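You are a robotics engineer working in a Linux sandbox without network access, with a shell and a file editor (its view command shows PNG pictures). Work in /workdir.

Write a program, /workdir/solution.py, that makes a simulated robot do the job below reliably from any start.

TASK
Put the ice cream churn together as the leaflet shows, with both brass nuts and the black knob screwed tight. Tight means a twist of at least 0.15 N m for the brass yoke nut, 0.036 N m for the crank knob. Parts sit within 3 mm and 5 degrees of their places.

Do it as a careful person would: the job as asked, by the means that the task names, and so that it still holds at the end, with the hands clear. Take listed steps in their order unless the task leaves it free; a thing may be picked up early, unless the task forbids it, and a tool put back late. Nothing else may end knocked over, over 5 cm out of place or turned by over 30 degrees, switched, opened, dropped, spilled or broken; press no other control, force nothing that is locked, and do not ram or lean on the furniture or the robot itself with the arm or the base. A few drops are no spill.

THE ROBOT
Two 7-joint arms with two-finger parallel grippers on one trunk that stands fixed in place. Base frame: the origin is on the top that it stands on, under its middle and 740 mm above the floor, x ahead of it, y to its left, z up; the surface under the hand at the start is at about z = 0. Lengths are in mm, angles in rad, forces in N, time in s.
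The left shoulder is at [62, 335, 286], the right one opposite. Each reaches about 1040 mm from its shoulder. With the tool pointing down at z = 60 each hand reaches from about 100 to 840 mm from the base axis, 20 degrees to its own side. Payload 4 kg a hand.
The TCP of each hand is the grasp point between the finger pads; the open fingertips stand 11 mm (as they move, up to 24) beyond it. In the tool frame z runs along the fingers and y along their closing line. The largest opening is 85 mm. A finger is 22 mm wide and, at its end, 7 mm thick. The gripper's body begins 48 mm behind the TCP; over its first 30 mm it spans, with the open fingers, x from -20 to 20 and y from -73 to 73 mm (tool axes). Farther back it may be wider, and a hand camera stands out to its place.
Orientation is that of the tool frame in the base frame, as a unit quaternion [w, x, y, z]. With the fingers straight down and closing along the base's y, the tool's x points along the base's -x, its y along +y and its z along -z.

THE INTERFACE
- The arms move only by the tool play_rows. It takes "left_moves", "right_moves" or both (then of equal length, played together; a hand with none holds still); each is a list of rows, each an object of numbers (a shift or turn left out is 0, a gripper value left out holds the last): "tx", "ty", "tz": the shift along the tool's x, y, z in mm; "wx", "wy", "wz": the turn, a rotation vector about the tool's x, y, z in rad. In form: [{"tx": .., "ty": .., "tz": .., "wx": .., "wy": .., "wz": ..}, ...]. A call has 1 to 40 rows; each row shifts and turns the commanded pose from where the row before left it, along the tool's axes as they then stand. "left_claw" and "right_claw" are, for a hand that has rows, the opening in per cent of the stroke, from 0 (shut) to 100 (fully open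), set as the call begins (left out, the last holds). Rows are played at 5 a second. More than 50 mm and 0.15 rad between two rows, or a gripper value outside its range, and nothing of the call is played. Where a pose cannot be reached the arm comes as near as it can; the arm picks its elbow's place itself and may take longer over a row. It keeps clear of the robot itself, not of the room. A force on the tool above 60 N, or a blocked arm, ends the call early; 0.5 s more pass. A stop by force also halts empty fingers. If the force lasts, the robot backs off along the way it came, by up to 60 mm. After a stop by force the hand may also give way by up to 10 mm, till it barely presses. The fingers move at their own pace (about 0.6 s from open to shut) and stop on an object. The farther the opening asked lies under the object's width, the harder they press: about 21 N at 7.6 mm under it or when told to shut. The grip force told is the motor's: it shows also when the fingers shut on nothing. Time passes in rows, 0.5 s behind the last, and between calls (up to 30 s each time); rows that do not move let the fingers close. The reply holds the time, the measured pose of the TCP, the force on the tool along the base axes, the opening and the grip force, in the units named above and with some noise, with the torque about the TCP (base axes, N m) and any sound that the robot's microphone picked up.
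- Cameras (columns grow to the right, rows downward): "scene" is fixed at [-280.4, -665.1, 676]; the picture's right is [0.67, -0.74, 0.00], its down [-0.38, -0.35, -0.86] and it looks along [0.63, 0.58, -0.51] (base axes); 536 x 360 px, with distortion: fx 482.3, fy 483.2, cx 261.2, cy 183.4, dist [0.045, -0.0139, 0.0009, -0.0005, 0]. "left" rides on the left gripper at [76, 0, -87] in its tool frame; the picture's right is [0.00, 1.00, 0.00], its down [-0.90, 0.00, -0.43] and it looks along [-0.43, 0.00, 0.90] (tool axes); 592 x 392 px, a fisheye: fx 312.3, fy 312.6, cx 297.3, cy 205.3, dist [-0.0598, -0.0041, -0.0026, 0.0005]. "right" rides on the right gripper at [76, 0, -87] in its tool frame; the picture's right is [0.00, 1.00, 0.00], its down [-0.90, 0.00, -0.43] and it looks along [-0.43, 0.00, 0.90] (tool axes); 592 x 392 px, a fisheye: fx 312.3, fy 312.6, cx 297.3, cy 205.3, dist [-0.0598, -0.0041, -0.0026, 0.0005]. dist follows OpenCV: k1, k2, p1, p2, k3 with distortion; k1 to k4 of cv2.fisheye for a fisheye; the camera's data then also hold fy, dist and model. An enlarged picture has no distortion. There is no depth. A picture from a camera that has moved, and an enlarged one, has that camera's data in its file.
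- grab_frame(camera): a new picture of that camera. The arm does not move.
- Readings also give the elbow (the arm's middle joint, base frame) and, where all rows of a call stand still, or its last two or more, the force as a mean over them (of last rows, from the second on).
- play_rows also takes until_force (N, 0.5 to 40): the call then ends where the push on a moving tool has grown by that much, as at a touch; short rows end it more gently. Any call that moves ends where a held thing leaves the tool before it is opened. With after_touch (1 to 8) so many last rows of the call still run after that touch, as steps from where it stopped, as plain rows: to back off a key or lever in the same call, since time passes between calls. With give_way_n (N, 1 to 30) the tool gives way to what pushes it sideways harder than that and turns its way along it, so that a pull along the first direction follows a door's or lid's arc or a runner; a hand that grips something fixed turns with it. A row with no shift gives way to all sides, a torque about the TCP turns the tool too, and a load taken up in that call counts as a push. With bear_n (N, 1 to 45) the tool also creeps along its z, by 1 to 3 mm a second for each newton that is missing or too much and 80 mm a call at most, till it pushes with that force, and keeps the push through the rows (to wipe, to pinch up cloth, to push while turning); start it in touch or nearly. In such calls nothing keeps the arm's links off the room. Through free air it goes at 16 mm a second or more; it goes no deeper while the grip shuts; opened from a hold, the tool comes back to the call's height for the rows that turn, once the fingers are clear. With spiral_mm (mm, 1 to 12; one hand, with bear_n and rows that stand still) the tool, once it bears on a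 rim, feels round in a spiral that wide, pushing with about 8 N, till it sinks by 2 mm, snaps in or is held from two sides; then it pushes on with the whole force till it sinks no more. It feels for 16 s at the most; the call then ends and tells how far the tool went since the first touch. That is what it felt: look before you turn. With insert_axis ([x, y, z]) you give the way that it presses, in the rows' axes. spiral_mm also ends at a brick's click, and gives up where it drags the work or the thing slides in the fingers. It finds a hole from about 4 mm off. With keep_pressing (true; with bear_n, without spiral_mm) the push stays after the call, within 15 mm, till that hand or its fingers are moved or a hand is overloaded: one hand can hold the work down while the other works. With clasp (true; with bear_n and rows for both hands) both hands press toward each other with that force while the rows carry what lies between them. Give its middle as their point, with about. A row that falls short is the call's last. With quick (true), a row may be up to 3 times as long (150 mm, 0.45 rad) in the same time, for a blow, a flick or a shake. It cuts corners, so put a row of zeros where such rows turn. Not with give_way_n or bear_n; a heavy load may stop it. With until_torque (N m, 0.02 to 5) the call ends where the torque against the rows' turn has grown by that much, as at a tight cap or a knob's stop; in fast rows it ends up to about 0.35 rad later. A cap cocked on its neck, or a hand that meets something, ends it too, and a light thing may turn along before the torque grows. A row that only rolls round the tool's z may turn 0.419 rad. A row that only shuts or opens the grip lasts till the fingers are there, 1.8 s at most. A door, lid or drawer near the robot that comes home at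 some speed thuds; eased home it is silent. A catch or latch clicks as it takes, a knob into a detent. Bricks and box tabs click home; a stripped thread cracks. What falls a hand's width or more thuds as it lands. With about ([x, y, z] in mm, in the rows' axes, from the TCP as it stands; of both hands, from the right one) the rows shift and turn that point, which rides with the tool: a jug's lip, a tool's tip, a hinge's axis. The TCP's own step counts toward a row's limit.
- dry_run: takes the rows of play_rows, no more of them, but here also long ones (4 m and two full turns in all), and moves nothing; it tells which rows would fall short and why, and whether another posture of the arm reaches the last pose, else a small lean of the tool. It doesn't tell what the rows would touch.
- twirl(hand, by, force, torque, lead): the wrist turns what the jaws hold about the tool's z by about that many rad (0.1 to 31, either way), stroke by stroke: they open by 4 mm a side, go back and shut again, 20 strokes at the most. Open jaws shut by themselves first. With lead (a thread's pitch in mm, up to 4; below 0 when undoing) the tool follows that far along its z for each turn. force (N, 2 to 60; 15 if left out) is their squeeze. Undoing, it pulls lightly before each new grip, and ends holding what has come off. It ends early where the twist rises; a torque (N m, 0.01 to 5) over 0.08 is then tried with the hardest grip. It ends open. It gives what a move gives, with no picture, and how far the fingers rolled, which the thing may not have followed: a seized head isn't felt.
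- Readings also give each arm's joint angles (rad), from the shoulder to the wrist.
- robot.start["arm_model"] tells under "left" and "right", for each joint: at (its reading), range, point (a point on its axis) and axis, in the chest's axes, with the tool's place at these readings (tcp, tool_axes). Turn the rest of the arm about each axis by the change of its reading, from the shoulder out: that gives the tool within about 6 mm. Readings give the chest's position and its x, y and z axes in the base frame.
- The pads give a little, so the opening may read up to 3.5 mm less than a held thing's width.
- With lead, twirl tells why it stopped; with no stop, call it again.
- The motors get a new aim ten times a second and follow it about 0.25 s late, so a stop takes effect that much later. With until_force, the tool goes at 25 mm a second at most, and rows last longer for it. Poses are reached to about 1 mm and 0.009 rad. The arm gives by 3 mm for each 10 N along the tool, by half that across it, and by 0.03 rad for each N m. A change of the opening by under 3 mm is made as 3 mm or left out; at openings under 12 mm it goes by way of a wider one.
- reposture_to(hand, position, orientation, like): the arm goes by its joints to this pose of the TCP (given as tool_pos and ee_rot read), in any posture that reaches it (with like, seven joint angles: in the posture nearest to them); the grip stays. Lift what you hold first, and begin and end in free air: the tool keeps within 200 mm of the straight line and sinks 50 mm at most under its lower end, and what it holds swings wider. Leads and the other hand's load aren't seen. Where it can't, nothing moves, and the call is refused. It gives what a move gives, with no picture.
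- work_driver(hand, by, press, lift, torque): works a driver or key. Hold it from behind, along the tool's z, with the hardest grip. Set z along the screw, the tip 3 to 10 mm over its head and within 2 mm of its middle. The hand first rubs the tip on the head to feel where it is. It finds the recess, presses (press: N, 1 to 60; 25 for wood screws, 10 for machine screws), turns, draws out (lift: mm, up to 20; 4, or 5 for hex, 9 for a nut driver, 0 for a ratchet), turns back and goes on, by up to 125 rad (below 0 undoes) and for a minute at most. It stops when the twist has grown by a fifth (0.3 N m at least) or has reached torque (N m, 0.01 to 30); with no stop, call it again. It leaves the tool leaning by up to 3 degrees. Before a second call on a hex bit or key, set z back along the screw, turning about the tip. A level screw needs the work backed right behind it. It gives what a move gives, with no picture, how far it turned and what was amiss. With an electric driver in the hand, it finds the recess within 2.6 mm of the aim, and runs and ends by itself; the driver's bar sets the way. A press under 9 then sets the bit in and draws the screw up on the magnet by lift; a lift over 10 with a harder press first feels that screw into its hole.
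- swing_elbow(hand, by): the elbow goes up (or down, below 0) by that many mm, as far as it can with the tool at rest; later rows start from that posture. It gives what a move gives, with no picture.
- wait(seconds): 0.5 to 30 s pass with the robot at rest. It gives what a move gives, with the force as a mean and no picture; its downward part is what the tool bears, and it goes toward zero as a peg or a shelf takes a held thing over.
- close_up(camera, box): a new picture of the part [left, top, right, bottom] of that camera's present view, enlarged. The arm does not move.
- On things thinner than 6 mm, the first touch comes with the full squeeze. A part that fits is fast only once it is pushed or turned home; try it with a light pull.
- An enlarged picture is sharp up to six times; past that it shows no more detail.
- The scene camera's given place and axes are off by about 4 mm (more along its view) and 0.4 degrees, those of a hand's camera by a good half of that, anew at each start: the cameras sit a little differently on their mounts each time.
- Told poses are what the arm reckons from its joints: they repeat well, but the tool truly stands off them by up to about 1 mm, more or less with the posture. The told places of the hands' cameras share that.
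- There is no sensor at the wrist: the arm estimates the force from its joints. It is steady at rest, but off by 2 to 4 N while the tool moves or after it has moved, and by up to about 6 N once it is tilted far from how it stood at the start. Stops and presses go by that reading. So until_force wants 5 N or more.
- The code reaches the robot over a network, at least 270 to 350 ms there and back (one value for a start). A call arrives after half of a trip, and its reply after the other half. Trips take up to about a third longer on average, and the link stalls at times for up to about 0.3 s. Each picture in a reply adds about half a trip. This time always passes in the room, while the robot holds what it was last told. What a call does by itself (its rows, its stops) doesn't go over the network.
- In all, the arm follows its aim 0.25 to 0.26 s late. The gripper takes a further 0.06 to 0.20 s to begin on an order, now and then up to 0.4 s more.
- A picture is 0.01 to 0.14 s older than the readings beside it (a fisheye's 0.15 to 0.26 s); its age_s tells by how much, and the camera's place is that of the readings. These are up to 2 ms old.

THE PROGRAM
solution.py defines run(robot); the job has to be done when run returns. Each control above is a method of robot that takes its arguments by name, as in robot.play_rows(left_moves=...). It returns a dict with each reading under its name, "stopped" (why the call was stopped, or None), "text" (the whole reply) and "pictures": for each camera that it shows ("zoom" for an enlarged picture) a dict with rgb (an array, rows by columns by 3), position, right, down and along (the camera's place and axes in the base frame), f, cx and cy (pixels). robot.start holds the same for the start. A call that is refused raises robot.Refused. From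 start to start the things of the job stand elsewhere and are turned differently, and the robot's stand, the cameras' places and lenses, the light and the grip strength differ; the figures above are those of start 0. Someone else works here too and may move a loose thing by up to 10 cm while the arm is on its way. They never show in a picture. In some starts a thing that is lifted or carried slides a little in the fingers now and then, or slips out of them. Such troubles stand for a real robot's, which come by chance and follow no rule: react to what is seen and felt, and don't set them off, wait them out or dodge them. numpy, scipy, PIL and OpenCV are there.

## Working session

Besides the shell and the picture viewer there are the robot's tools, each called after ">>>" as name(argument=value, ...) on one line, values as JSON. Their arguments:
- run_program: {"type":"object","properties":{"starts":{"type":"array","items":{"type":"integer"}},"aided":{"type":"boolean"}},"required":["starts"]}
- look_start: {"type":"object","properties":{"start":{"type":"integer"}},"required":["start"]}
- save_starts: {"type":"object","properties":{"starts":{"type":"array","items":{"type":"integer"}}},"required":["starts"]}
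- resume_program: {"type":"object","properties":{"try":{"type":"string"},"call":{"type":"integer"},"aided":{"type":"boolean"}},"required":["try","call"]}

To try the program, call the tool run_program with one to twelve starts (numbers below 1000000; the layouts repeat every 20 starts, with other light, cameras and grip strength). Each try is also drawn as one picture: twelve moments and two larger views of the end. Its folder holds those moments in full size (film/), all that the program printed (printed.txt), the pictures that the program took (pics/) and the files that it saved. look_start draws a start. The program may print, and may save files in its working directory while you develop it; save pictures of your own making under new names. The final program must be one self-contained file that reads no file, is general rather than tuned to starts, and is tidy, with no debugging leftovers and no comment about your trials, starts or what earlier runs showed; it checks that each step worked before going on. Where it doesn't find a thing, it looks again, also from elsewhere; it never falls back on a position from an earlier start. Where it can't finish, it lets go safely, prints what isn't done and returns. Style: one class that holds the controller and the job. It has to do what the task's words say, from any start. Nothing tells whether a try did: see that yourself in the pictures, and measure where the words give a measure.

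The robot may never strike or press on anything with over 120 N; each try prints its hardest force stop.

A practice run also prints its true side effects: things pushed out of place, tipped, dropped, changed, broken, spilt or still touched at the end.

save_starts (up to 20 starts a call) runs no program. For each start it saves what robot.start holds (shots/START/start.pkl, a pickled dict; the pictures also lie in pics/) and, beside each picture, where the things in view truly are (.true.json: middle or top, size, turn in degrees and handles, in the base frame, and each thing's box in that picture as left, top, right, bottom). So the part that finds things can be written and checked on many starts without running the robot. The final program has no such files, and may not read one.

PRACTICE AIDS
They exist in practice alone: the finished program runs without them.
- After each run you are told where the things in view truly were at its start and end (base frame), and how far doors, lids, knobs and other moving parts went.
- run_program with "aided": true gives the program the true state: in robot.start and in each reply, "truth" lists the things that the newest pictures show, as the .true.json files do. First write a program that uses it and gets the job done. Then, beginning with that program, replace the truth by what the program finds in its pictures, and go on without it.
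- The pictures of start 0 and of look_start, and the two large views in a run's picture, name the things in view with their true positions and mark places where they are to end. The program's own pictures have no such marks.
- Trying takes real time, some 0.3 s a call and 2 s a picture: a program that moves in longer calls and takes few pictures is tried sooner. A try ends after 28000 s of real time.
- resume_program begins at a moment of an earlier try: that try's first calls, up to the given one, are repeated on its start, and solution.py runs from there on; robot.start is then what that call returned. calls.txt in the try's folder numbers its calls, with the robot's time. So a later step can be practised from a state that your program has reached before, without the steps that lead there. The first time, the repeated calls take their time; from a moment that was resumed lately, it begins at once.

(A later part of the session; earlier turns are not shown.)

```bash
cd /workdir; cat src/a_geom.py src/b_parts.py
```

```text
"""Puts the ice cream churn together: can, dasher, cover, yoke, nuts, crank, knob.

Every part is known by its shape. The hand cameras find it by matching that shape's edges, on the
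table, in the fingers and on the churn. Poses are 4 x 4 matrices, in mm and rad.
"""
import heapq
from itertools import product
from types import SimpleNamespace as Record

import cv2
import numpy as np
from scipy.ndimage import maximum_filter
from scipy.spatial import ConvexHull, cKDTree
from scipy.spatial.transform import Rotation

HANDS = ("left", "right")
X, Y, Z = np.eye(3)
DEG = np.pi / 180


# ---------------------------------------------------------------- poses

def shift(x, y=None, z=None):
    pose = np.eye(4)
    pose[:3, 3] = x if y is None else (x, y, z)
    return pose


def turn(vector, about=(0, 0, 0)):
    pose = np.eye(4)
    pose[:3, :3] = Rotation.from_rotvec(vector).as_matrix()
    pose[:3, 3] = about - pose[:3, :3] @ about
    return pose


def frame(x, y, z, origin):
    pose = np.eye(4)
    pose[:3] = np.c_[x, y, z, origin]
    return pose


def inverse(pose):
    back = np.eye(4)
    back[:3, :3] = pose[:3, :3].T
    back[:3, 3] = -pose[:3, :3].T @ pose[:3, 3]
    return back


def apply(pose, points):
    return np.asarray(points, float) @ pose[:3, :3].T + pose[:3, 3]


def rotvec(pose):
    return Rotation.from_matrix(pose[:3, :3]).as_rotvec()


def norm(vectors):
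    return np.linalg.norm(vectors, axis=-1)


def unit(vectors):
    return vectors / (norm(vectors)[..., None] + 1e-12)


def wrap(angle, period=2 * np.pi):
    return (angle + period / 2) % period - period / 2


def heading(pose):
    return np.arctan2(pose[1, 0], pose[0, 0])


def lean(pose):
    return np.arccos(np.clip(pose[2, 2], -1, 1))


def angle_between(a, b):
    return np.arccos(np.clip((np.sum(a[:3, :3] * b[:3, :3]) - 1) / 2, -1, 1))


def compass(angle):
    return np.array([np.cos(angle), np.sin(angle), 0.0])


def upright(origin, yaw=0.0):
    return shift(origin) @ turn(Z * yaw)


def pointing_down(origin, yaw=0.0, pitch=0.0):
    """A tool pose: at yaw 0 the camera is on the robot's side; pitch raises the camera."""
    return upright(origin, yaw) @ turn(Y * (np.pi + pitch))


# ---------------------------------------------------------------- shapes

def solid(corners, creases=True, seen=True):
    """The convex hull of corners, with its edges as rows: two ends, two face normals, sharpness."""
    corners = np.asarray(corners, float)
    hull = ConvexHull(corners)
    faces = hull.equations
    edges = []
    for face, others in enumerate(hull.neighbors if seen else ()):
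        for k, other in enumerate(others):
            flat = faces[face, :3] @ faces[other, :3]
            if other > face and flat < 0.99999:
                ends = corners[np.delete(hull.simplices[face], k)].ravel()
                edges.append([*ends, *faces[face, :3], *faces[other, :3], creases and flat < 0.85])
    return Record(edges=edges, planes=np.unique(faces.round(4), axis=0),
                  triangles=corners[hull.simplices])


def block(xs, ys, zs, **options):
    return solid(list(product(xs, ys, zs)), **options)


def circle(radius, z, x=0.0, sides=40):
    angles = np.arange(sides) * 2 * np.pi / sides
    radius = radius / np.cos(np.pi / sides)
    return np.c_[x + radius * np.cos(angles), radius * np.sin(angles), np.full(sides, float(z))]


def lathe(profile, x=0.0, sides=40, **options):
    return solid(np.vstack([circle(r, z, x, sides) for r, z in profile]), **options)


def mark(corners, normal=Z):
    """A closed line on a face, such as the mouth of a hole."""
    corners = np.asarray(corners, float)
    edges = [[*a, *b, *normal, *normal, True] for a, b in zip(corners, np.roll(corners, -1, 0))]
    return Record(edges=edges, planes=None, triangles=np.zeros((0, 3, 3)))


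def square(half, z):
    return [(half, half, z), (-half, half, z), (-half, -half, z), (half, -half, z)]


def shape(pieces, spacing=2.0, grain=5.0):
    """Joins solids and marks: samples along their edges, and a cloud of points on their faces."""
    edges = np.array([edge for piece in pieces for edge in piece.edges], float).reshape(-1, 13)
    spans = edges[:, 3:6] - edges[:, :3]
    counts = np.ceil(norm(spans) / spacing).astype(int)
    row = np.repeat(np.arange(len(edges)), counts)
    along = (np.arange(len(row)) - np.repeat(np.cumsum(counts) - counts, counts) + 0.5) / counts[row]
    solids = [piece for piece in pieces if piece.planes is not None]
    triangles = np.vstack([piece.triangles for piece in solids])
    cloud = []
    for triangle in triangles:
        n = int(np.ceil(norm(triangle - np.roll(triangle, 1, 0)).max() / grain))
        i, j = np.triu_indices(n + 1)
        cloud.append(np.c_[i, j - i, n - j] @ triangle / n)
    cloud = np.vstack(cloud)
    cloud = cloud[np.unique(np.floor(cloud / grain), axis=0, return_index=True)[1]]
    corners = np.unique(triangles.reshape(-1, 3), axis=0)
    centre = (corners.min(0) + corners.max(0)) / 2
    return Record(points=edges[row, :3] + along[:, None] * spans[row], tangents=unit(spans)[row],
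                  normals=edges[row, 6:12].reshape(-1, 2, 3), sharp=edges[row, 12] > 0,
                  lengths=(norm(spans) / counts)[row], solids=[bounded(piece) for piece in solids],
                  cloud=cloud, corners=corners, centre=centre, radius=norm(corners - centre).max())


def bounded(piece):
    corners = piece.triangles.reshape(-1, 3)
    centre = (corners.min(0) + corners.max(0)) / 2
    return Record(planes=piece.planes, corners=np.unique(corners, axis=0), centre=centre,
                  radius=norm(corners - centre).max())


def hidden(solids, points, eye, margin):
    """Which points are hidden from the eye by the solids, each grown by margin."""
    rays = eye - points
    ways = unit(rays)
    result = np.zeros(len(points), bool)
    for body in solids:
        near = norm(np.cross(body.centre - points, ways)) < body.radius + abs(margin)
        near = np.flatnonzero(near & ~result)
        if len(near):
            outside = points[near] @ body.planes[:, :3].T + body.planes[:, 3] - margin
            rate = rays[near] @ body.planes[:, :3].T + 1e-9
            reach = -outside / rate
            enter = np.where(rate < 0, reach, 0).max(1)
            leave = np.where(rate > 0, reach, 1).min(1)
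            result[near] = np.maximum(enter, 0) < np.minimum(leave, 1)
    return result


def fingertip(opening):
    """How far the fingertips stand beyond the TCP."""
    return 23.6 - 57.2 + np.sqrt(57.2 ** 2 - (opening / 2 - 5.3) ** 2)


def hand_boxes(opening):
    """The hand as boxes (low corner, high corner) in the tool frame; y is mirrored. Pads first."""
    half, tip = opening / 2, fingertip(opening)
    return np.array([
        [(-11, half, tip - 38), (11, half + 7.5, tip)],
        [(-8, half + 7, tip - 40), (8, half + 14.5, tip - 6.5)],
        [(-18, half + 1, tip - 60), (18, half + 17, tip - 36.5)],
        [(-15, half + 10, tip - 70), (15, half + 35, tip - 43)],
        [(-20, 0, -96), (20, 62 + 0.16 * opening, -48)],
        [(-40, 0, -300), (40, 42, -92)],
        [(40, 0, -126), (100, 16, -84)],
        [(-54, 0, -122), (-40, 16, -84)],
        [(40, 0, -170), (74, 49, -142)],
        [(-60, 0, -370), (60, 65, -260)]], float)


# ---------------------------------------------------------------- pictures

def project(view, points):
    """Pixels of points given in the base frame."""
    x, y, z = ((points - view.pose[:3, 3]) @ view.pose[:3, :3]).T
    if view.fisheye is None:
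        scale = 1 / np.maximum(z, 1.0)
    else:
        radius = np.hypot(x, y) + 1e-9
        angle = np.arctan2(radius, z)
        bent = np.minimum(angle, 1.2) ** 2
        scale = angle * np.polyval([*view.fisheye[::-1], 1], bent) / radius
    return np.stack([x * scale, y * scale], -1) * view.focal + view.middle


def sample(image, pixels):
    pixels = pixels.astype(np.float32)
    return cv2.remap(image, pixels[..., 0], pixels[..., 1], cv2.INTER_LINEAR,
                     borderMode=cv2.BORDER_REPLICATE)


def in_picture(view, pixels, border=6):
    rows, columns = view.image.shape[:2]
    inside = (pixels > border).all(-1) & (pixels < (columns - border, rows - border)).all(-1)
    if view.fisheye is not None:
        inside &= norm(pixels - view.middle) < 0.92 * view.focal[0]
    return inside


# ---------------------------------------------------------------- the things

STUD_X, STUD_TOP, LUG_TOP = 88.1, 144.0, 124.0
FOOT, BAR_TOP, YOKE_TOP = 5.5, 26.6, 35.0
DASHER_TOP, CRANK_REACH, BOARD_TOP = 165.0, 56.1, 9.0
BOARDS, NUTS = ("first board", "second board"), ("first nut", "second nut")


def pail_shape():
    pieces = [mark(circle(radius, z, sides=60))
              for radius, z in ((74.1, 122), (65, 122), (40.1, 33.6), (36.9, 33.6), (63.7, 0))]
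    for k in range(20):
        pieces.append(solid([(radius * np.cos(angle), radius * np.sin(angle), z)
                             for angle in np.array([k - 0.02, k + 1.02]) * np.pi / 10
                             for radius, z in ((73.6, 122), (66.5, 122), (63.7, 0), (54, 0))], seen=False))
    pieces.append(lathe([(55, 0), (55, 13.5)], sides=16, seen=False))
    for side in (-1, 1):
        pieces += [block((side * 70.3, side * 100.9), (-12.8, 12.8), (109, LUG_TOP), creases=False),
                   lathe([(3, LUG_TOP), (3, 143), (2, STUD_TOP)], side * STUD_X, 24, creases=False)]
    return shape(pieces, 3.0)


def stud_shape():
    return shape([lathe([(3, LUG_TOP + FOOT), (3, 143), (2, STUD_TOP)], sides=24, creases=False)], 0.7)


def robot_shape(shoulders):
    """The robot's own pillars, which hand and load have to keep clear of."""
    posts = [((0, 0), 45, 600), *((shoulder[:2], 58, shoulder[2] + 60) for shoulder in shoulders)]
    return shape([solid(np.vstack([circle(radius, z, sides=12) for z in (0, top)]) + (*place, 0), seen=False)
                  for place, radius, top in posts], grain=15)


def can_shape():
    return shape([lathe([(27.5, 0), (29, 1.5), (29, 108)]), mark(circle(27, 108))], 2.5)


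def shaft_pieces(start):
    return [lathe([(4.45, start), (4.45, 140.6), (3.5, 141.6)], sides=24, creases=False),
            block((-2.9, 2.9), (-2.9, 2.9), (141.6, 153.2)),
            lathe([(2.5, 153.2), (2.5, 164), (1.6, DASHER_TOP)], sides=24, creases=False)]


def dasher_shape():
    pieces = shaft_pieces(0)
    for side in (-1, 1):
        bars = [((side * 18.1, side * 24.65), (-1.8, 1.8), (2.3, 84.9))]
        bars += [((side * 4, side * 18.1), (-1.4, 1.4), z) for z in ((0, 6.6), (38.5, 45.8), (77.7, 84.5))]
        for out, across, z in bars:
            pieces += [block(out, across, z, creases=False), block(across, out, z, creases=False)]
    return shape(pieces, 1.2, 4.0)


def cover_shape():
    return shape([lathe([(23.5, 0), (25.7, 3), (25.7, 5.9)], creases=False),
                  lathe([(29.6, 5.9), (29.6, 8.9), (12, 12.9)]), lathe([(12, 12.9), (12, 24)]),
                  mark(circle(5.25, 24, sides=24)), mark(circle(5.25, 0, sides=24), -Z)], 2.0, 3.0)


def yoke_shape():
    pieces = [lathe([(25.85, 20.9), (25.85, 31.8), (10, YOKE_TOP)], creases=False),
              mark(circle(5.05, YOKE_TOP, sides=24))]
    for side in (-1, 1):
        pieces += [block((side * 69.9, side * 101), (-14, 14), (0, FOOT)),
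                   block((side * 63.3, side * 69.9), (-14, 14), (0, 24.6), creases=False),
                   block((side * 15, side * 69.6), (-14, 14), (19, BAR_TOP)),
                   mark(circle(3.95, FOOT, side * STUD_X, 24))]
    return shape(pieces, 2.5, 4.0)


def nut_shape():
    return shape([lathe([(12, 4.4), (13.7, 6.3), (13.7, 14.2), (12, 17)], creases=False),
                  lathe([(7.4, 0), (7.4, 4.4)], sides=24), mark(circle(12, 17)),
                  mark(circle(3.35, 17, sides=24)), mark(circle(3.35, 0, sides=24), -Z)], 1.5, 3.0)


def crank_shape():
    handle = [(5.5, 6.9), (8.9, 14.4), (10.3, 32.3), (7.45, 40.8), (6.2, 42)]
    return shape([lathe([(11.7, 0), (11.7, 12.2)]), block((10, 66), (-5.4, 5.4), (0, 6.9)),
                  lathe(handle, CRANK_REACH, 24, creases=False),
                  mark(square(3.17, 12.2)), mark(square(3.17, 0), -Z)], 1.5, 3.0)


def knob_shape():
    head = [(11.6, 15), (12.8, 16.6), (12.8, 24.5), (11.7, 26.4), (6, 29)]
    return shape([lathe([(8.8, 0), (8.8, 15)], sides=32), lathe(head, sides=32, creases=False),
                  mark(circle(2.8, 0, sides=24), -Z)], 1.5, 3.0)



def board_shape():
    return shape([block((-110, 110), (-100, 100), (0, BOARD_TOP))], 6.0, 6.0)


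def leaflet_shape():
    slope = np.array([0.5, 0, 0.866])
    face = np.cross(Y, -slope)
    pieces = [solid([s * slope + y * Y + x * X for s in (0, 305) for y in (-210, 210) for x in (0, 4)]),
              block((4, 193), (-210, 210), (0, 4), seen=False),
              solid([(x, y, z) for x, z in ((20, 0), (150, 0), (150, 240)) for y in (-150, 150)], seen=False)]
    for low, high, width in ((4, 93, 203), (93, 182, 101.5), (182, 271, 101.5), (93, 271, 203), (4, 271, 0.1)):
        corners = ((low, -width), (low, width), (high, width), (high, -width))
        pieces.append(mark([s * slope + y * Y + 0.3 * face for s, y in corners], face))
    return shape(pieces, 8.0, 8.0)


def rounded(half_x, half_y, radius, z):
    ring = circle(radius, z, sides=28) @ turn(Z * np.pi / 28)[:3, :3]
    return ring + np.sign(ring) * (half_x - radius, half_y - radius, 0)


def basket_shape():
    laundry = np.vstack([rounded(90, 75, 40, 45), rounded(50, 45, 40, 110)])
    return shape([solid(np.vstack([rounded(117, 97, 24, 0), rounded(122.5, 102.5, 28, 45)])),
                  mark(rounded(119, 99, 25, 45)), solid(laundry, seen=False)], 6.0, 5.0)


def thing(body, period, rests=((0, 0),), grips=(), dark=False):
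    """period: the turn after which it looks the same, 0 if round. rests: its tilts and rolls on
    the table. grips: where the fingers may hold it. Angles in degrees."""
    poses = []
    for (tilt, roll), ground in product(rests, (0, BOARD_TOP) if grips else (0,)):
        poses.append(resting(body, turn(Y * tilt * DEG) @ turn(Z * roll * DEG), ground))
    return Record(body=body, period=period * DEG, rests=poses, grips=grips, dark=dark,
                  pose=None, ruled_out=[])


def grip(width, low, high, x=0.0, ways=None, last=True):
    """A round stretch from low to high along a part's z. ways: the closing directions allowed,
    if not all. last: whether the part can be mounted in this grip."""
    return Record(width=width, low=low, high=high, x=x, ways=ways, last=last)


def resting(body, pose, ground=0.0):
    """The pose shifted so that the shape's middle is over the origin and its foot on the ground."""
    middle = apply(pose, body.centre)
    return shift(-middle[0], -middle[1], ground - apply(pose, body.corners)[:, 2].min()) @ pose


def catalogue():
    """All things on the table, in the order in which they are looked for."""
    every_side = ((0, 0), (180, 0), (90, 0))
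    leaning = ((0, 0), (90, 45), (90, 0), (40, 0), (40, 45), (60, 0), (60, 45))
    askew = [(15, roll) for roll in range(0, 360, 60)]
    things = {"pail": thing(pail_shape(), 180), "leaflet": thing(leaflet_shape(), 360),
              "basket": thing(basket_shape(), 180)}
    things.update({name: thing(board_shape(), 180) for name in BOARDS})
    things.update(
        yoke=thing(yoke_shape(), 180, ((0, 0), (180, 0), (65, 90), (14, 90)),
                   [grip(49.5, 20.9, 31.8, ways=(90, 270))]),
        can=thing(can_shape(), 0, ((0, 0), (90, 0)), [grip(58, 76, 108), grip(58, 4, 76, last=False)]),
        dasher=thing(dasher_shape(), 90, leaning, [grip(8.9, 120, 141), grip(8.9, 98, 120, last=False)]),
        cover=thing(cover_shape(), 0, ((0, 0), (180, 0), (14, 0)), [grip(24, 12.9, 24)]),
        crank=thing(crank_shape(), 360, ((0, 0), (90, 90), (90, -90), *askew),
                    [grip(23.6, 0, 12.2, ways=(90, 270)), grip(20, 16, 36, CRANK_REACH, last=False)]),
        knob=thing(knob_shape(), 0, every_side, [grip(25.6, 16.6, 24.5)], dark=True))
    things.update({name: thing(nut_shape(), 0, every_side, [grip(27.2, 6.3, 14.2)]) for name in NUTS})
    return things
```

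```bash
kill -- -$(cat /tmp/bash_jobs.1000/3c4803bcacac/pid); cd /workdir; cat src/c_fit.py src/cs_search.py src/d_arm.py src/e_plan.py
```

```text
# ---------------------------------------------------------------- fitting a shape to pictures

def visible_edges(body, pose, view, blockers=()):
    """Indices of the edge samples of a shape at this pose that the view should show."""
    eye = apply(inverse(pose), view.pose[:3, 3])
    front = np.einsum("nkj,nj->nk", body.normals, eye - body.points) > 0
    index = np.flatnonzero((front[:, 0] != front[:, 1]) | (body.sharp & front[:, 0]))
    index = index[in_picture(view, project(view, apply(pose, body.points[index])))]
    index = index[~hidden(body.solids, body.points[index], eye, -0.15)]
    for other, where, margin in (*blockers, *view.blockers):
        back = inverse(where)
        points = apply(back @ pose, body.points[index])
        index = index[~hidden(other.solids, points, apply(back, view.pose[:3, 3]), margin)]
    return index


def match_edges(body, pose, view, index, reach):
    """For each edge sample, the picture's best edge within about reach mm across it.

    Gives the sample, the direction in which it should move, by how much, how clear the edge is
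    (0 to 1), and the size of a pixel there.
    """
    points = apply(pose, body.points[index])
    pixels = project(view, points)
    slopes = np.stack([project(view, points + 0.1 * axis) - pixels for axis in (X, Y, Z)], -1) / 0.1
    along = np.einsum("nij,nj->ni", slopes, body.tangents[index] @ pose[:3, :3].T)
    across = unit(along)[:, ::-1] * (1, -1)
    ways = np.einsum("ni,nij->nj", across, slopes)
    pixel = 1 / norm(ways)
    spread = np.maximum(reach / pixel, 1.2)
    steps = np.arange(-(half := int(min(2.5 * spread.max(), 60)) + 2), half + 1)
    grid = pixels[:, None] + steps[:, None] * across[:, None]
    aside = 1.5 * unit(along)[:, None]
    before, middle, after = (sample(view.image, grid + k * aside) for k in (-1, 0, 1))
    rise = norm(np.gradient(before + middle + after, axis=1)) / 3
    sideways = norm(after - before) / 3
    clear = rise ** 2 / (rise ** 2 + 4 * sideways ** 2 + view.noise ** 2)
    peak = (rise >= np.roll(rise, 1, 1)) & (rise > np.roll(rise, -1, 1))
    peak[:, [0, -1]] = False
    merit = peak * clear * rise ** 0.3 * np.exp(-0.5 * (steps / spread[:, None]) ** 2)
    best = np.clip(merit.argmax(1), 1, len(steps) - 2)
    row = np.arange(len(index))
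    a, b, c = (rise[row, best + k] for k in (-1, 0, 1))
    offset = steps[best] + np.clip((a - c) / (2 * (a - 2 * b + c) - 1e-6), -0.5, 0.5)
    return Record(points=points, ways=unit(ways), gap=offset * pixel, pixel=pixel,
                  clear=clear[row, best] * peak[row, best],
                  length=body.lengths[index] * norm(along) * pixel)


def edge_terms(found, centre, reach):
    """Least-squares rows of matched edges for a turn about centre and a shift, with weights."""
    rows = np.c_[np.cross(found.points - centre, found.ways), found.ways]
    slack = np.maximum(reach, 1.2 * found.pixel)
    weights = found.clear * found.length / (1 + (found.gap / slack) ** 2) ** 2
    return rows, weights * 12 / (found.length.sum() + 20) / (0.4 * slack) ** 2


def agreement(body, pose, views, blockers=(), slack=0.3):
    """The share of the shape's visible edges that the views show, and their length in mm."""
    shown = total = 0.0
    for view in views:
        index = visible_edges(body, pose, view, blockers)
        if len(index):
            found = match_edges(body, pose, view, index, slack)
            close = np.exp(-0.5 * (found.gap / np.maximum(slack, found.pixel)) ** 2)
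            shown += found.length @ (found.clear * close)
            total += found.length.sum()
    return shown / (total + 20), total


def fit(body, start, views, doubt, blockers=(), reaches=(3, 2, 1.2, 0.7, 0.4, 0.25), prior=None):
    """Refines a pose. doubt: how far it may be from the prior, as turns and shifts (6) or as the
    inverse of their covariance (6 x 6), in the base frame about the shape's middle."""
    pose, prior = start, start if prior is None else prior
    stiffness = np.diag(np.asarray(doubt, float) ** -2) if np.ndim(doubt) == 1 else doubt
    for k, reach in enumerate(reaches):
        if k % 2 == 0:
            seen = [(view, visible_edges(body, pose, view, blockers)) for view in views]
        for _ in range(2):
            centre = apply(pose, body.centre)
            away = np.r_[rotvec(pose @ inverse(prior)), centre - apply(prior, body.centre)]
            matrix, vector = stiffness.copy(), -stiffness @ away
            for view, index in seen:
                if len(index):
                    found = match_edges(body, pose, view, index, reach)
                    rows, weights = edge_terms(found, centre, reach)
                    matrix += rows.T * weights @ rows
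                    vector += rows.T * weights @ found.gap
            step = np.linalg.solve(matrix, vector)
            pose = shift(step[3:]) @ turn(step[:3], centre) @ pose
    return pose


def doubt_about(axes, doubts, centre):
    """For fit: doubts given as turns about and shifts along the axes of a pose."""
    back = axes[:3, :3].T
    lever = np.cross(axes[:3, 3] - centre, np.eye(3))
    change = np.block([[back, np.zeros((3, 3))], [back @ lever, back]])
    return change.T / np.square(doubts) @ change


def make_view(picture, pose, blockers=()):
    """A picture prepared for matching, taken from the camera pose given."""
    raw = picture["rgb"].astype(np.float32)
    image = cv2.GaussianBlur(raw, (0, 0), 0.9)
    grain = np.median(norm(np.gradient(image[::3], axis=1)[:, ::3]))
    fisheye = picture["dist"] if picture.get("model") == "fisheye" else None
    return Record(image=image, pose=pose, fisheye=fisheye, noise=float(np.clip(2.0 * grain, 1.5, 4)),
                  focal=np.array([picture["f"], picture.get("fy", picture["f"])]),
                  middle=np.array([picture["cx"], picture["cy"]]), blockers=list(blockers))


def told_pose(picture):
    axes = np.c_[picture["right"], picture["down"], picture["along"]]
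    return frame(*Rotation.from_matrix(axes).as_matrix().T, picture["position"])


def calibrate(body, start, views):
    """Finds how a camera truly sits on its mount, and the pose of a thing that stands on the table,
    from views of that thing from all round."""
    pose, offset = start, np.eye(4)
    stiffness = np.diag(np.array([1e-3, 1e-3, 0.1, 10, 10, 0.1, 0.004, 0.004, 0.004, 2, 2, 3]) ** -2)
    for reach in (4, 4, 3, 3, 2, 2, 1.2, 1.2, 0.7, 0.7, 0.5, 0.4, 0.4):
        away = np.r_[rotvec(pose @ inverse(start)), pose[:3, 3] - start[:3, 3], rotvec(offset), offset[:3, 3]]
        matrix, vector = stiffness.copy(), -stiffness @ away
        for view in views:
            view.pose = view.told @ offset
            found = match_edges(body, pose, view, visible_edges(body, pose, view), reach)
            rows, weights = edge_terms(found, pose[:3, 3], reach)
            axes, eye = view.pose[:3, :3], view.pose[:3, 3]
            rows = np.c_[rows, -np.cross(found.points - eye, found.ways) @ axes, -found.ways @ axes]
            matrix += 4 * rows.T * weights @ rows
            vector += 4 * rows.T * weights @ found.gap
        step = np.linalg.solve(matrix, vector)
        pose = shift(step[3:6]) @ turn(step[:3], pose[:3, 3]) @ pose
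        offset = offset @ shift(step[9:]) @ turn(step[6:9])
    for view in views:
        view.pose = view.told @ offset
    return pose, offset


# ---------------------------------------------------------------- searching the table

CELL, LEVEL, WAYS = 2.0, 4.0, 8


def table_edges(view, half=320):
    """The view's edges laid on the table's plane round the camera, one map for each direction,
    and a last map that tells how much each cell counts."""
    eye = view.pose[:3, 3]
    steps = np.arange(-half, half + 1.0)
    x, y = np.meshgrid(steps, steps, indexing="ij")
    points = np.stack([eye[0] + x, eye[1] + y, 0 * x], -1)
    pixels = project(view, points.reshape(-1, 3)).reshape(*x.shape, 2)
    flat = sample(view.image, pixels)
    dx, dy = np.gradient(flat, axis=(0, 1))
    double = ((dx + 1j * dy) ** 2).sum(-1)
    rise, angle = np.sqrt(np.abs(double)), np.angle(double) / 2
    here, across = np.stack([y, x], -1) + half, np.stack([np.sin(angle), np.cos(angle)], -1)
    ridge = (rise >= sample(rise, here + across)) & (rise >= sample(rise, here - across))
    clear = ridge * rise ** 2 / (rise ** 2 + view.noise ** 2)
    weight = np.exp(-(x ** 2 + y ** 2) / (0.45 * eye[2]) ** 2) * in_picture(view, pixels)
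    for body, pose, _ in view.blockers:
        back = inverse(pose)
        free = ~hidden(body.solids, apply(back, points[::8, ::8].reshape(-1, 3)), apply(back, eye), 2)
        weight *= cv2.resize(free.reshape(x[::8, ::8].shape).astype(float), x.shape)
    maps = []
    for way in range(WAYS):
        fits = clear * np.maximum(np.cos(2 * (angle - way * np.pi / WAYS)), 0) ** 3
        fits = cv2.GaussianBlur(cv2.dilate(fits.astype(np.float32), np.ones((3, 3))), (0, 0), 1.0)
        maps.append((fits - 0.8 * cv2.GaussianBlur(fits, (0, 0), 6)) * weight)
    return np.array([*maps, weight], np.float32)[:, ::2, ::2]


def edge_volume(views, top=170):
    """Edge strength by height, direction and place: where the views agree there is a real edge."""
    eyes = np.array([view.pose[:3, 3] for view in views])
    low = eyes[:, :2].min(0) - 260
    rows, columns = np.ceil((eyes[:, :2].max(0) + 280 - low) / CELL).astype(int)
    maps = [table_edges(view) for view in views]
    levels = []
    for z in np.arange(0, top, LEVEL):
        total = np.zeros((WAYS + 1, rows, columns), np.float32)
        for eye, layers in zip(eyes, maps):
            scale = 1 - z / eye[2]
            row, column = (eye[:2] - low) / CELL - scale * (len(layers[0]) // 2)
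            warp = np.array([[scale, 0, column], [0, scale, row]])
            total += [cv2.warpAffine(layer, warp, (columns, rows)) for layer in layers]
        levels.append((100 * total[:-1] / (total[-1] + 0.25)).astype(np.int8))
    return Record(levels=levels, low=low)


def template(body, pose, count=80):
    """Evenly spread samples of the level edges that a shape shows from above, and their normals' angles."""
    eye = apply(inverse(pose), (0, 0, 700))
    front = np.einsum("nkj,nj->nk", body.normals, eye - body.points) > 0
    points, tangents = apply(pose, body.points), body.tangents @ pose[:3, :3].T
    shown = (front[:, 0] != front[:, 1]) | (body.sharp & front[:, 0])
    shown &= ~hidden(body.solids, body.points, eye, -0.15) & (points[:, 2] < 165)
    lengths = np.cumsum(shown * body.lengths * norm(tangents[:, :2]) ** 3)
    index = np.searchsorted(lengths, (np.arange(count) + 0.5) / count * lengths[-1])
    return points[index], np.arctan2(-tangents[index, 0], tangents[index, 1])


def proposals(volume, item, count):
    """The likeliest (strength, pose) of a thing on the table: its rests, turned and shifted all over."""
    rows, columns = volume.levels[0].shape[1:]
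    found = []
    for rest in item.rests:
        points, angles = template(item.body, rest)
        levels = np.clip(np.round(points[:, 2] / LEVEL).astype(int), 0, len(volume.levels) - 1)
        sweep = item.period if abs(rest[2, 2]) > 0.999 else 2 * np.pi
        turns = max(1, int(sweep * min(norm(points[:, :2]).max(), 200) / 4))
        best, best_yaw = np.zeros((rows, columns), np.int16), np.zeros((rows, columns), np.float32)
        for yaw in np.linspace(0, sweep, turns, endpoint=False):
            cells = np.round(apply(turn(Z * yaw), points)[:, :2] / CELL).astype(int)
            ways = np.round((angles + yaw) / np.pi * WAYS).astype(int) % WAYS
            score = np.zeros_like(best)
            for level, way, (i, j) in zip(levels, ways, cells):
                layer = volume.levels[level][way, max(i, 0):rows + min(i, 0), max(j, 0):columns + min(j, 0)]
                score[max(-i, 0):rows - max(i, 0), max(-j, 0):columns - max(j, 0)] += layer
            best_yaw[score > best] = yaw
            np.maximum(best, score, out=best)
        for i, j in zip(*np.nonzero((best == maximum_filter(best, 9)) & (best > best.max() * 0.4))):
            place = volume.low + np.array([i, j]) * CELL
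            found.append((best[i, j] / 100 / len(points), upright((*place, 0), best_yaw[i, j]) @ rest))
    return sorted(found, key=lambda entry: -entry[0])[:count]


def overlap(body, pose, others):
    """The share of a shape's surface that lies in or on other shapes."""
    points = apply(pose, body.cloud[::len(body.cloud) // 150 + 1])
    inside = np.zeros(len(points), bool)
    for other, where, _ in others:
        if norm(apply(where, other.centre) - apply(pose, body.centre)) < other.radius + body.radius:
            local = apply(inverse(where), points)
            for piece in other.solids:
                inside |= (local @ piece.planes[:, :3].T + piece.planes[:, 3]).max(1) < 1.5
    return inside.mean()


def alike(body, pose, other):
    """Whether a shape lies in about the same place and the same way up at both poses."""
    return norm(apply(pose, body.centre) - apply(other, body.centre)) < 8 and pose[:3, 2] @ other[:3, 2] > 0.9


def looks_dark(body, pose, views):
    """Whether the middle of a thing is far darker than the rest of the pictures."""
    points = apply(pose, 0.3 * body.centre + 0.7 * body.cloud[::len(body.cloud) // 60 + 1])
    shades = [np.median(sample(view.image, project(view, points)[None]).max(-1))
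              / np.median(view.image[::9, ::9].max(-1)) for view in views]
    return np.median(shades) < 0.5


def search(volume, views, item, others, tries=14):
    """The pose of a thing that the views bear out best, clear of the others, and how well they do."""
    body = item.body
    doubt = (0.15, 0.15, 0.15, 4, 4, 5) if item.grips else (0.002, 0.002, 0.1, 3, 3, 0.5)
    best, best_score = None, 0.0
    for strength, pose in proposals(volume, item, 300):
        if tries == 0 or overlap(body, pose, others) > 0.3 or any(alike(body, pose, p) for p in item.ruled_out):
            continue
        tries -= 1
        middle = apply(pose, body.centre)
        near = sorted(views, key=lambda view: norm(view.pose[:2, 3] - middle[:2]))
        near = [view for view in near if len(visible_edges(body, pose, view, others)) > 12]
        near = near[:4 if item.grips else 6]
        if len(near) < 2:
            continue
        pose = fit(body, pose, near, doubt, others)
        score = (strength + agreement(body, pose, near, others)[0]) * (overlap(body, pose, others) < 0.3)
        score *= 1 if -4 < apply(pose, body.corners)[:, 2].min() < 18 else 0.5
        if body.radius < 30 and looks_dark(body, pose, near) != item.dark:
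            score *= 0.7
        if score > best_score:
            best, best_score = pose, score
    return best, best_score


# ---------------------------------------------------------------- the arms

def arm_layout(model, chest):
    """Shoulder, link lengths, joint senses and limits, from the arm's model stretched upright."""
    points = np.array([*model["point"], model["tcp"]], float)
    axes = np.array(model["axis"], float)
    for joint, angle in enumerate(model["at"]):
        back = turn(-angle * axes[joint], points[joint])
        points[joint + 1:] = apply(back, points[joint + 1:])
        axes[joint + 1:] = axes[joint + 1:] @ back[:3, :3].T
    return Record(shoulder=np.r_[points[0, :2], points[1, 2]] + chest, links=np.diff(points[1::2, 2]),
                  senses=np.sign(axes[:, 1] + axes[:, 2]), limits=np.array(model["range"])[:, 1])


def euler_angles(matrices):
    """Both sets of z-y-z angles of rotation matrices."""
    first = np.arctan2(matrices[..., 1, 2], matrices[..., 0, 2])
    second = np.arccos(np.clip(matrices[..., 2, 2], -1, 1))
    third = np.arctan2(matrices[..., 2, 1], -matrices[..., 2, 0])
    return wrap(np.stack([np.stack([first, second, third], -1),
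                          np.stack([first + np.pi, -second, third + np.pi], -1)], -2))


def postures(arm, poses):
    """Joint angles (pose, posture, joint) that reach the poses with the elbow up, and the room that
    each posture leaves to the limits, in rad."""
    poses = np.asarray(poses)[:, None]
    upper, fore, hand = arm.links
    line = poses[..., :3, 3] - hand * poses[..., :3, 2] - arm.shoulder
    span, line = norm(line)[..., None], unit(line)
    near = np.minimum((upper ** 2 - fore ** 2 + span ** 2) / (2 * span), upper - 0.01)
    up = unit(Z - line * line[..., 2:])
    out = np.cross(up, line) * np.sign(arm.shoulder[1])
    swing = np.arange(-30, 61, 15)[:, None] * DEG
    elbow = near * line + np.sqrt(upper ** 2 - near ** 2) * (np.cos(swing) * up + np.sin(swing) * out)
    first, second = unit(elbow), unit(span * line - elbow)
    hinge = unit(np.cross(first, second))
    shoulder, forearm = (np.stack([np.cross(hinge, link), hinge, link], -1) for link in (first, second))
    bend = np.arccos(np.clip((first * second).sum(-1), -1, 1))[..., None]
    inner = euler_angles(shoulder)
    outer = euler_angles(forearm.swapaxes(-1, -2) @ poses[..., :3, :3] * (-1, -1, 1))
    joints = np.concatenate([np.concatenate([inner[..., i, :], bend, outer[..., j, :]], -1)
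                             for i, j in product((0, 1), (0, 1))], 1) * arm.senses
    room = (arm.limits - np.abs(joints)).min(-1)
    return joints, np.minimum(room, (upper + fore - 8 - span[..., 0]) / 120)


def between(start, goal, step=45, angle=0.14, long_way=False):
    """Poses from start (left out) to goal along a straight line, swinging and rolling evenly."""
    axis = np.cross(start[:3, 2], goal[:3, 2])
    swing = unit(axis) * np.arctan2(norm(axis), start[:3, 2] @ goal[:3, 2])
    roll = heading(inverse(turn(swing) @ start) @ goal)
    roll -= long_way * np.copysign(2 * np.pi, roll)
    line = goal[:3, 3] - start[:3, 3]
    count = int(max(1, np.ceil(norm(line) / step), np.ceil(np.hypot(norm(swing), roll) / angle)))
    return [shift(line * part) @ turn(swing * part, start[:3, 3]) @ start @ turn(Z * roll * part)
            for part in np.arange(1, count + 1) / count]


def rows_through(poses):
    """The rows that lead from the first pose through the others."""
    steps = (inverse(a) @ b for a, b in zip(poses, poses[1:]))
    return [dict(zip(("tx", "ty", "tz", "wx", "wy", "wz"), map(float, (*step[:3, 3], *rotvec(step)))))
            for step in steps]


def box_gaps(boxes, points):
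    """Each box's distance to the nearest of the points (tool frame); below 0 where one is inside."""
    if not len(points):
        return np.full(len(boxes), 100.0)
    points = np.c_[points[:, 0], np.abs(points[:, 1]), points[:, 2]]
    low = np.where(boxes[:, 0] == 0, (0, -99, 0), boxes[:, 0])
    outside = np.maximum(low[:, None] - points, points - boxes[:, 1, None])
    return (norm(np.maximum(outside, 0)) + np.minimum(outside.max(-1), 0)).min(1)


# ---------------------------------------------------------------- room for the hand, and grips

BOX_SLACK = np.array([1.5, 1.5, 2.5, 3, 6, 8, 8, 8, 8, 12])
SPARE, RUN_UP, CEILING, WIDE_OPEN = 16.0, 35.0, 222.0, 85.0


def hand_corners(opening):
    """The corners of the hand's boxes, box by box."""
    corners = np.array([list(product(*box.T)) for box in hand_boxes(opening)])
    return np.concatenate([corners, corners * (1, -1, 1)], 1)


def hand_shape(boxes, grain=500):
    return shape([block(box[:, 0], side * box[:, 1], box[:, 2], creases=False)
                  for box in boxes for side in (-1, 1)], 500, grain)


def ground(boards, points, margin=2.0):
    """The height of the table, or of a board, under the points."""
    on_board = np.zeros(points.shape[:-1], bool)
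    for pose in boards:
        on_board |= (np.abs(apply(inverse(pose), points)[..., :2]) < np.array([110, 100]) + margin).all(-1)
    return on_board * BOARD_TOP


def clearance(scene, tool, opening, load=None):
    """The room in mm that a hand and its load (points in the tool frame) have to spare."""
    corners = apply(tool, hand_corners(opening))
    if ((corners[..., 2] - ground(scene.boards, corners)).min(1) < BOX_SLACK).any():
        return -10.0
    points = apply(inverse(tool), scene.cloud)
    points = points[(np.abs(points - (20, 0, -170)) < (115, 115, 235)).all(1)]
    room = (box_gaps(hand_boxes(opening), points) - BOX_SLACK).min()
    if load is not None:
        room = min(room, scene.tree.query(apply(tool, load), distance_upper_bound=40)[0].min() - 3)
    return min(room, 30.0)


def lowest(tool, opening, load=None):
    low = apply(tool, hand_corners(opening))[..., 2].min()
    return low if load is None else min(low, apply(tool, load)[:, 2].min())


def way_up(scene, tool, opening, load=None):
    """The room along the freest straight way up from a pose, and that way per mm of height."""
    ways = [Z] + [Z + 0.35 * compass(angle) for angle in np.arange(8) * np.pi / 4]
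    if tool[2, 2] < -0.6:
        ways.insert(1, tool[:3, 2] / tool[2, 2])
    heights = np.arange(12, max(13, CEILING + 10 - lowest(tool, opening, load)), 22)
    best = (-np.inf, Z)
    for way in ways:
        room = min(clearance(scene, shift(way * height) @ tool, opening, load) for height in heights)
        if room > best[0] + 1.5:
            best = (room, way)
        if best[0] > 2:
            break
    return best


def crowding(room):
    """What it costs to have only this much room."""
    return max(0.0, 1 - room / 8) ** 2 * 2 if room >= 0 else np.inf


def strain(arm, tools):
    """What it costs an arm to reach each of the poses."""
    room = postures(arm, tools)[1].max(1)
    return np.where(room > 0.05, 4 * np.maximum(0, 0.45 - room), np.inf)


def cheapest_first(options, further_cost):
    """Yields (cost, option) from such pairs by rising cost, with a further cost reckoned only as needed."""
    heap = [(cost, False, k, option) for k, (cost, option) in enumerate(options) if np.isfinite(cost)]
    heapq.heapify(heap)
    while heap:
        cost, complete, k, option = heapq.heappop(heap)
        if complete:
            yield cost, option
        elif np.isfinite(cost := cost + further_cost(option)):
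            heapq.heappush(heap, (cost, True, k, option))


def pad_places(site, pitch):
    """The best ways to lay the pads on a grip at this pitch: (cost, height of the pads' middle line
    on the part's axis, how far the fingertips reach beyond it)."""
    stretch = np.linspace(site.low, site.high, 40)
    length = site.high - site.low
    places = []
    for height, bite in product(np.linspace(site.high, site.low, int(length / 10) + 3), (4, 6, 8, 10, 14, 20, 28)):
        aside, depth = np.sin(pitch) * (stretch - height), np.cos(pitch) * (stretch - height) + bite
        on_pad = (np.abs(aside) < 10) & (depth > 1) & (depth < 34)
        covered = on_pad.mean() * length
        if covered > 3.5:
            cost = 2 * max(0, 1 - covered / min(length, 18)) + abs(aside[on_pad].mean()) / 12
            places.append((cost + max(0, 1 - depth[on_pad].mean() / 10) + bite / 200, height, bite))
    return sorted(places)


def fits_fingers(body, site, tool):
    """Whether the fingers can come round a part and shut on it, the tool's pose being in its frame."""
    points = apply(inverse(tool), body.cloud)
    trials = ((site.width + 4, 0), (site.width + SPARE / 2, 0), (site.width + SPARE / 2, RUN_UP / 2))
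    return all(box_gaps(hand_boxes(opening), points + Z * back).min() > 0.7 for opening, back in trials)


def grasps(item):
    """Ways to take hold of a part where it lies, from above or aslant: (cost, grasp)."""
    up = item.pose[2, :3]
    level = np.arctan2(up[0], -up[1])
    for site, pitch in product(item.grips, np.arange(-165, 166, 15) * DEG):
        tools = []
        for cost, height, bite in pad_places(site, pitch):
            tools.append((cost, shift(0, 0, height) @ pointing_down((0, 0, 0), 0, pitch)
                          @ shift(0, 0, bite - fingertip(site.width))))
        ways = level + np.arange(0, 360, 15) * DEG if site.ways is None else np.array(site.ways) * DEG
        for way in ways if tools else ():
            spun = upright((site.x, 0, 0), way - np.pi / 2)
            axes = item.pose @ spun @ tools[0][1]
            if axes[2, 2] < -0.4 and abs(axes[2, 1]) < 0.6:
                slant = 0.6 * (1 + axes[2, 2]) + 3 * abs(axes[2, 1])
                for cost, tool in tools[:14]:
                    yield cost + slant, Record(site=site, pitch=pitch, tool=spun @ tool)


def set_down_poses(body, held):
    """How a part held at this pose in the tool frame can be stood on the table: (cost, its pose),
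    upright or else on its side."""
    closing = unit(held[1, :3] * (1, 1, 0))
    for cost, angle in ((0, 0), (5, np.pi / 2), (5, -np.pi / 2)):
        pose = resting(body, turn(closing * angle))
        rise = -(pose @ inverse(held))[2, 2]
        if rise > -0.05 and (cost == 0 or rise > 0.4):
            yield cost + 2 * (1 - rise) ** 2, pose
```

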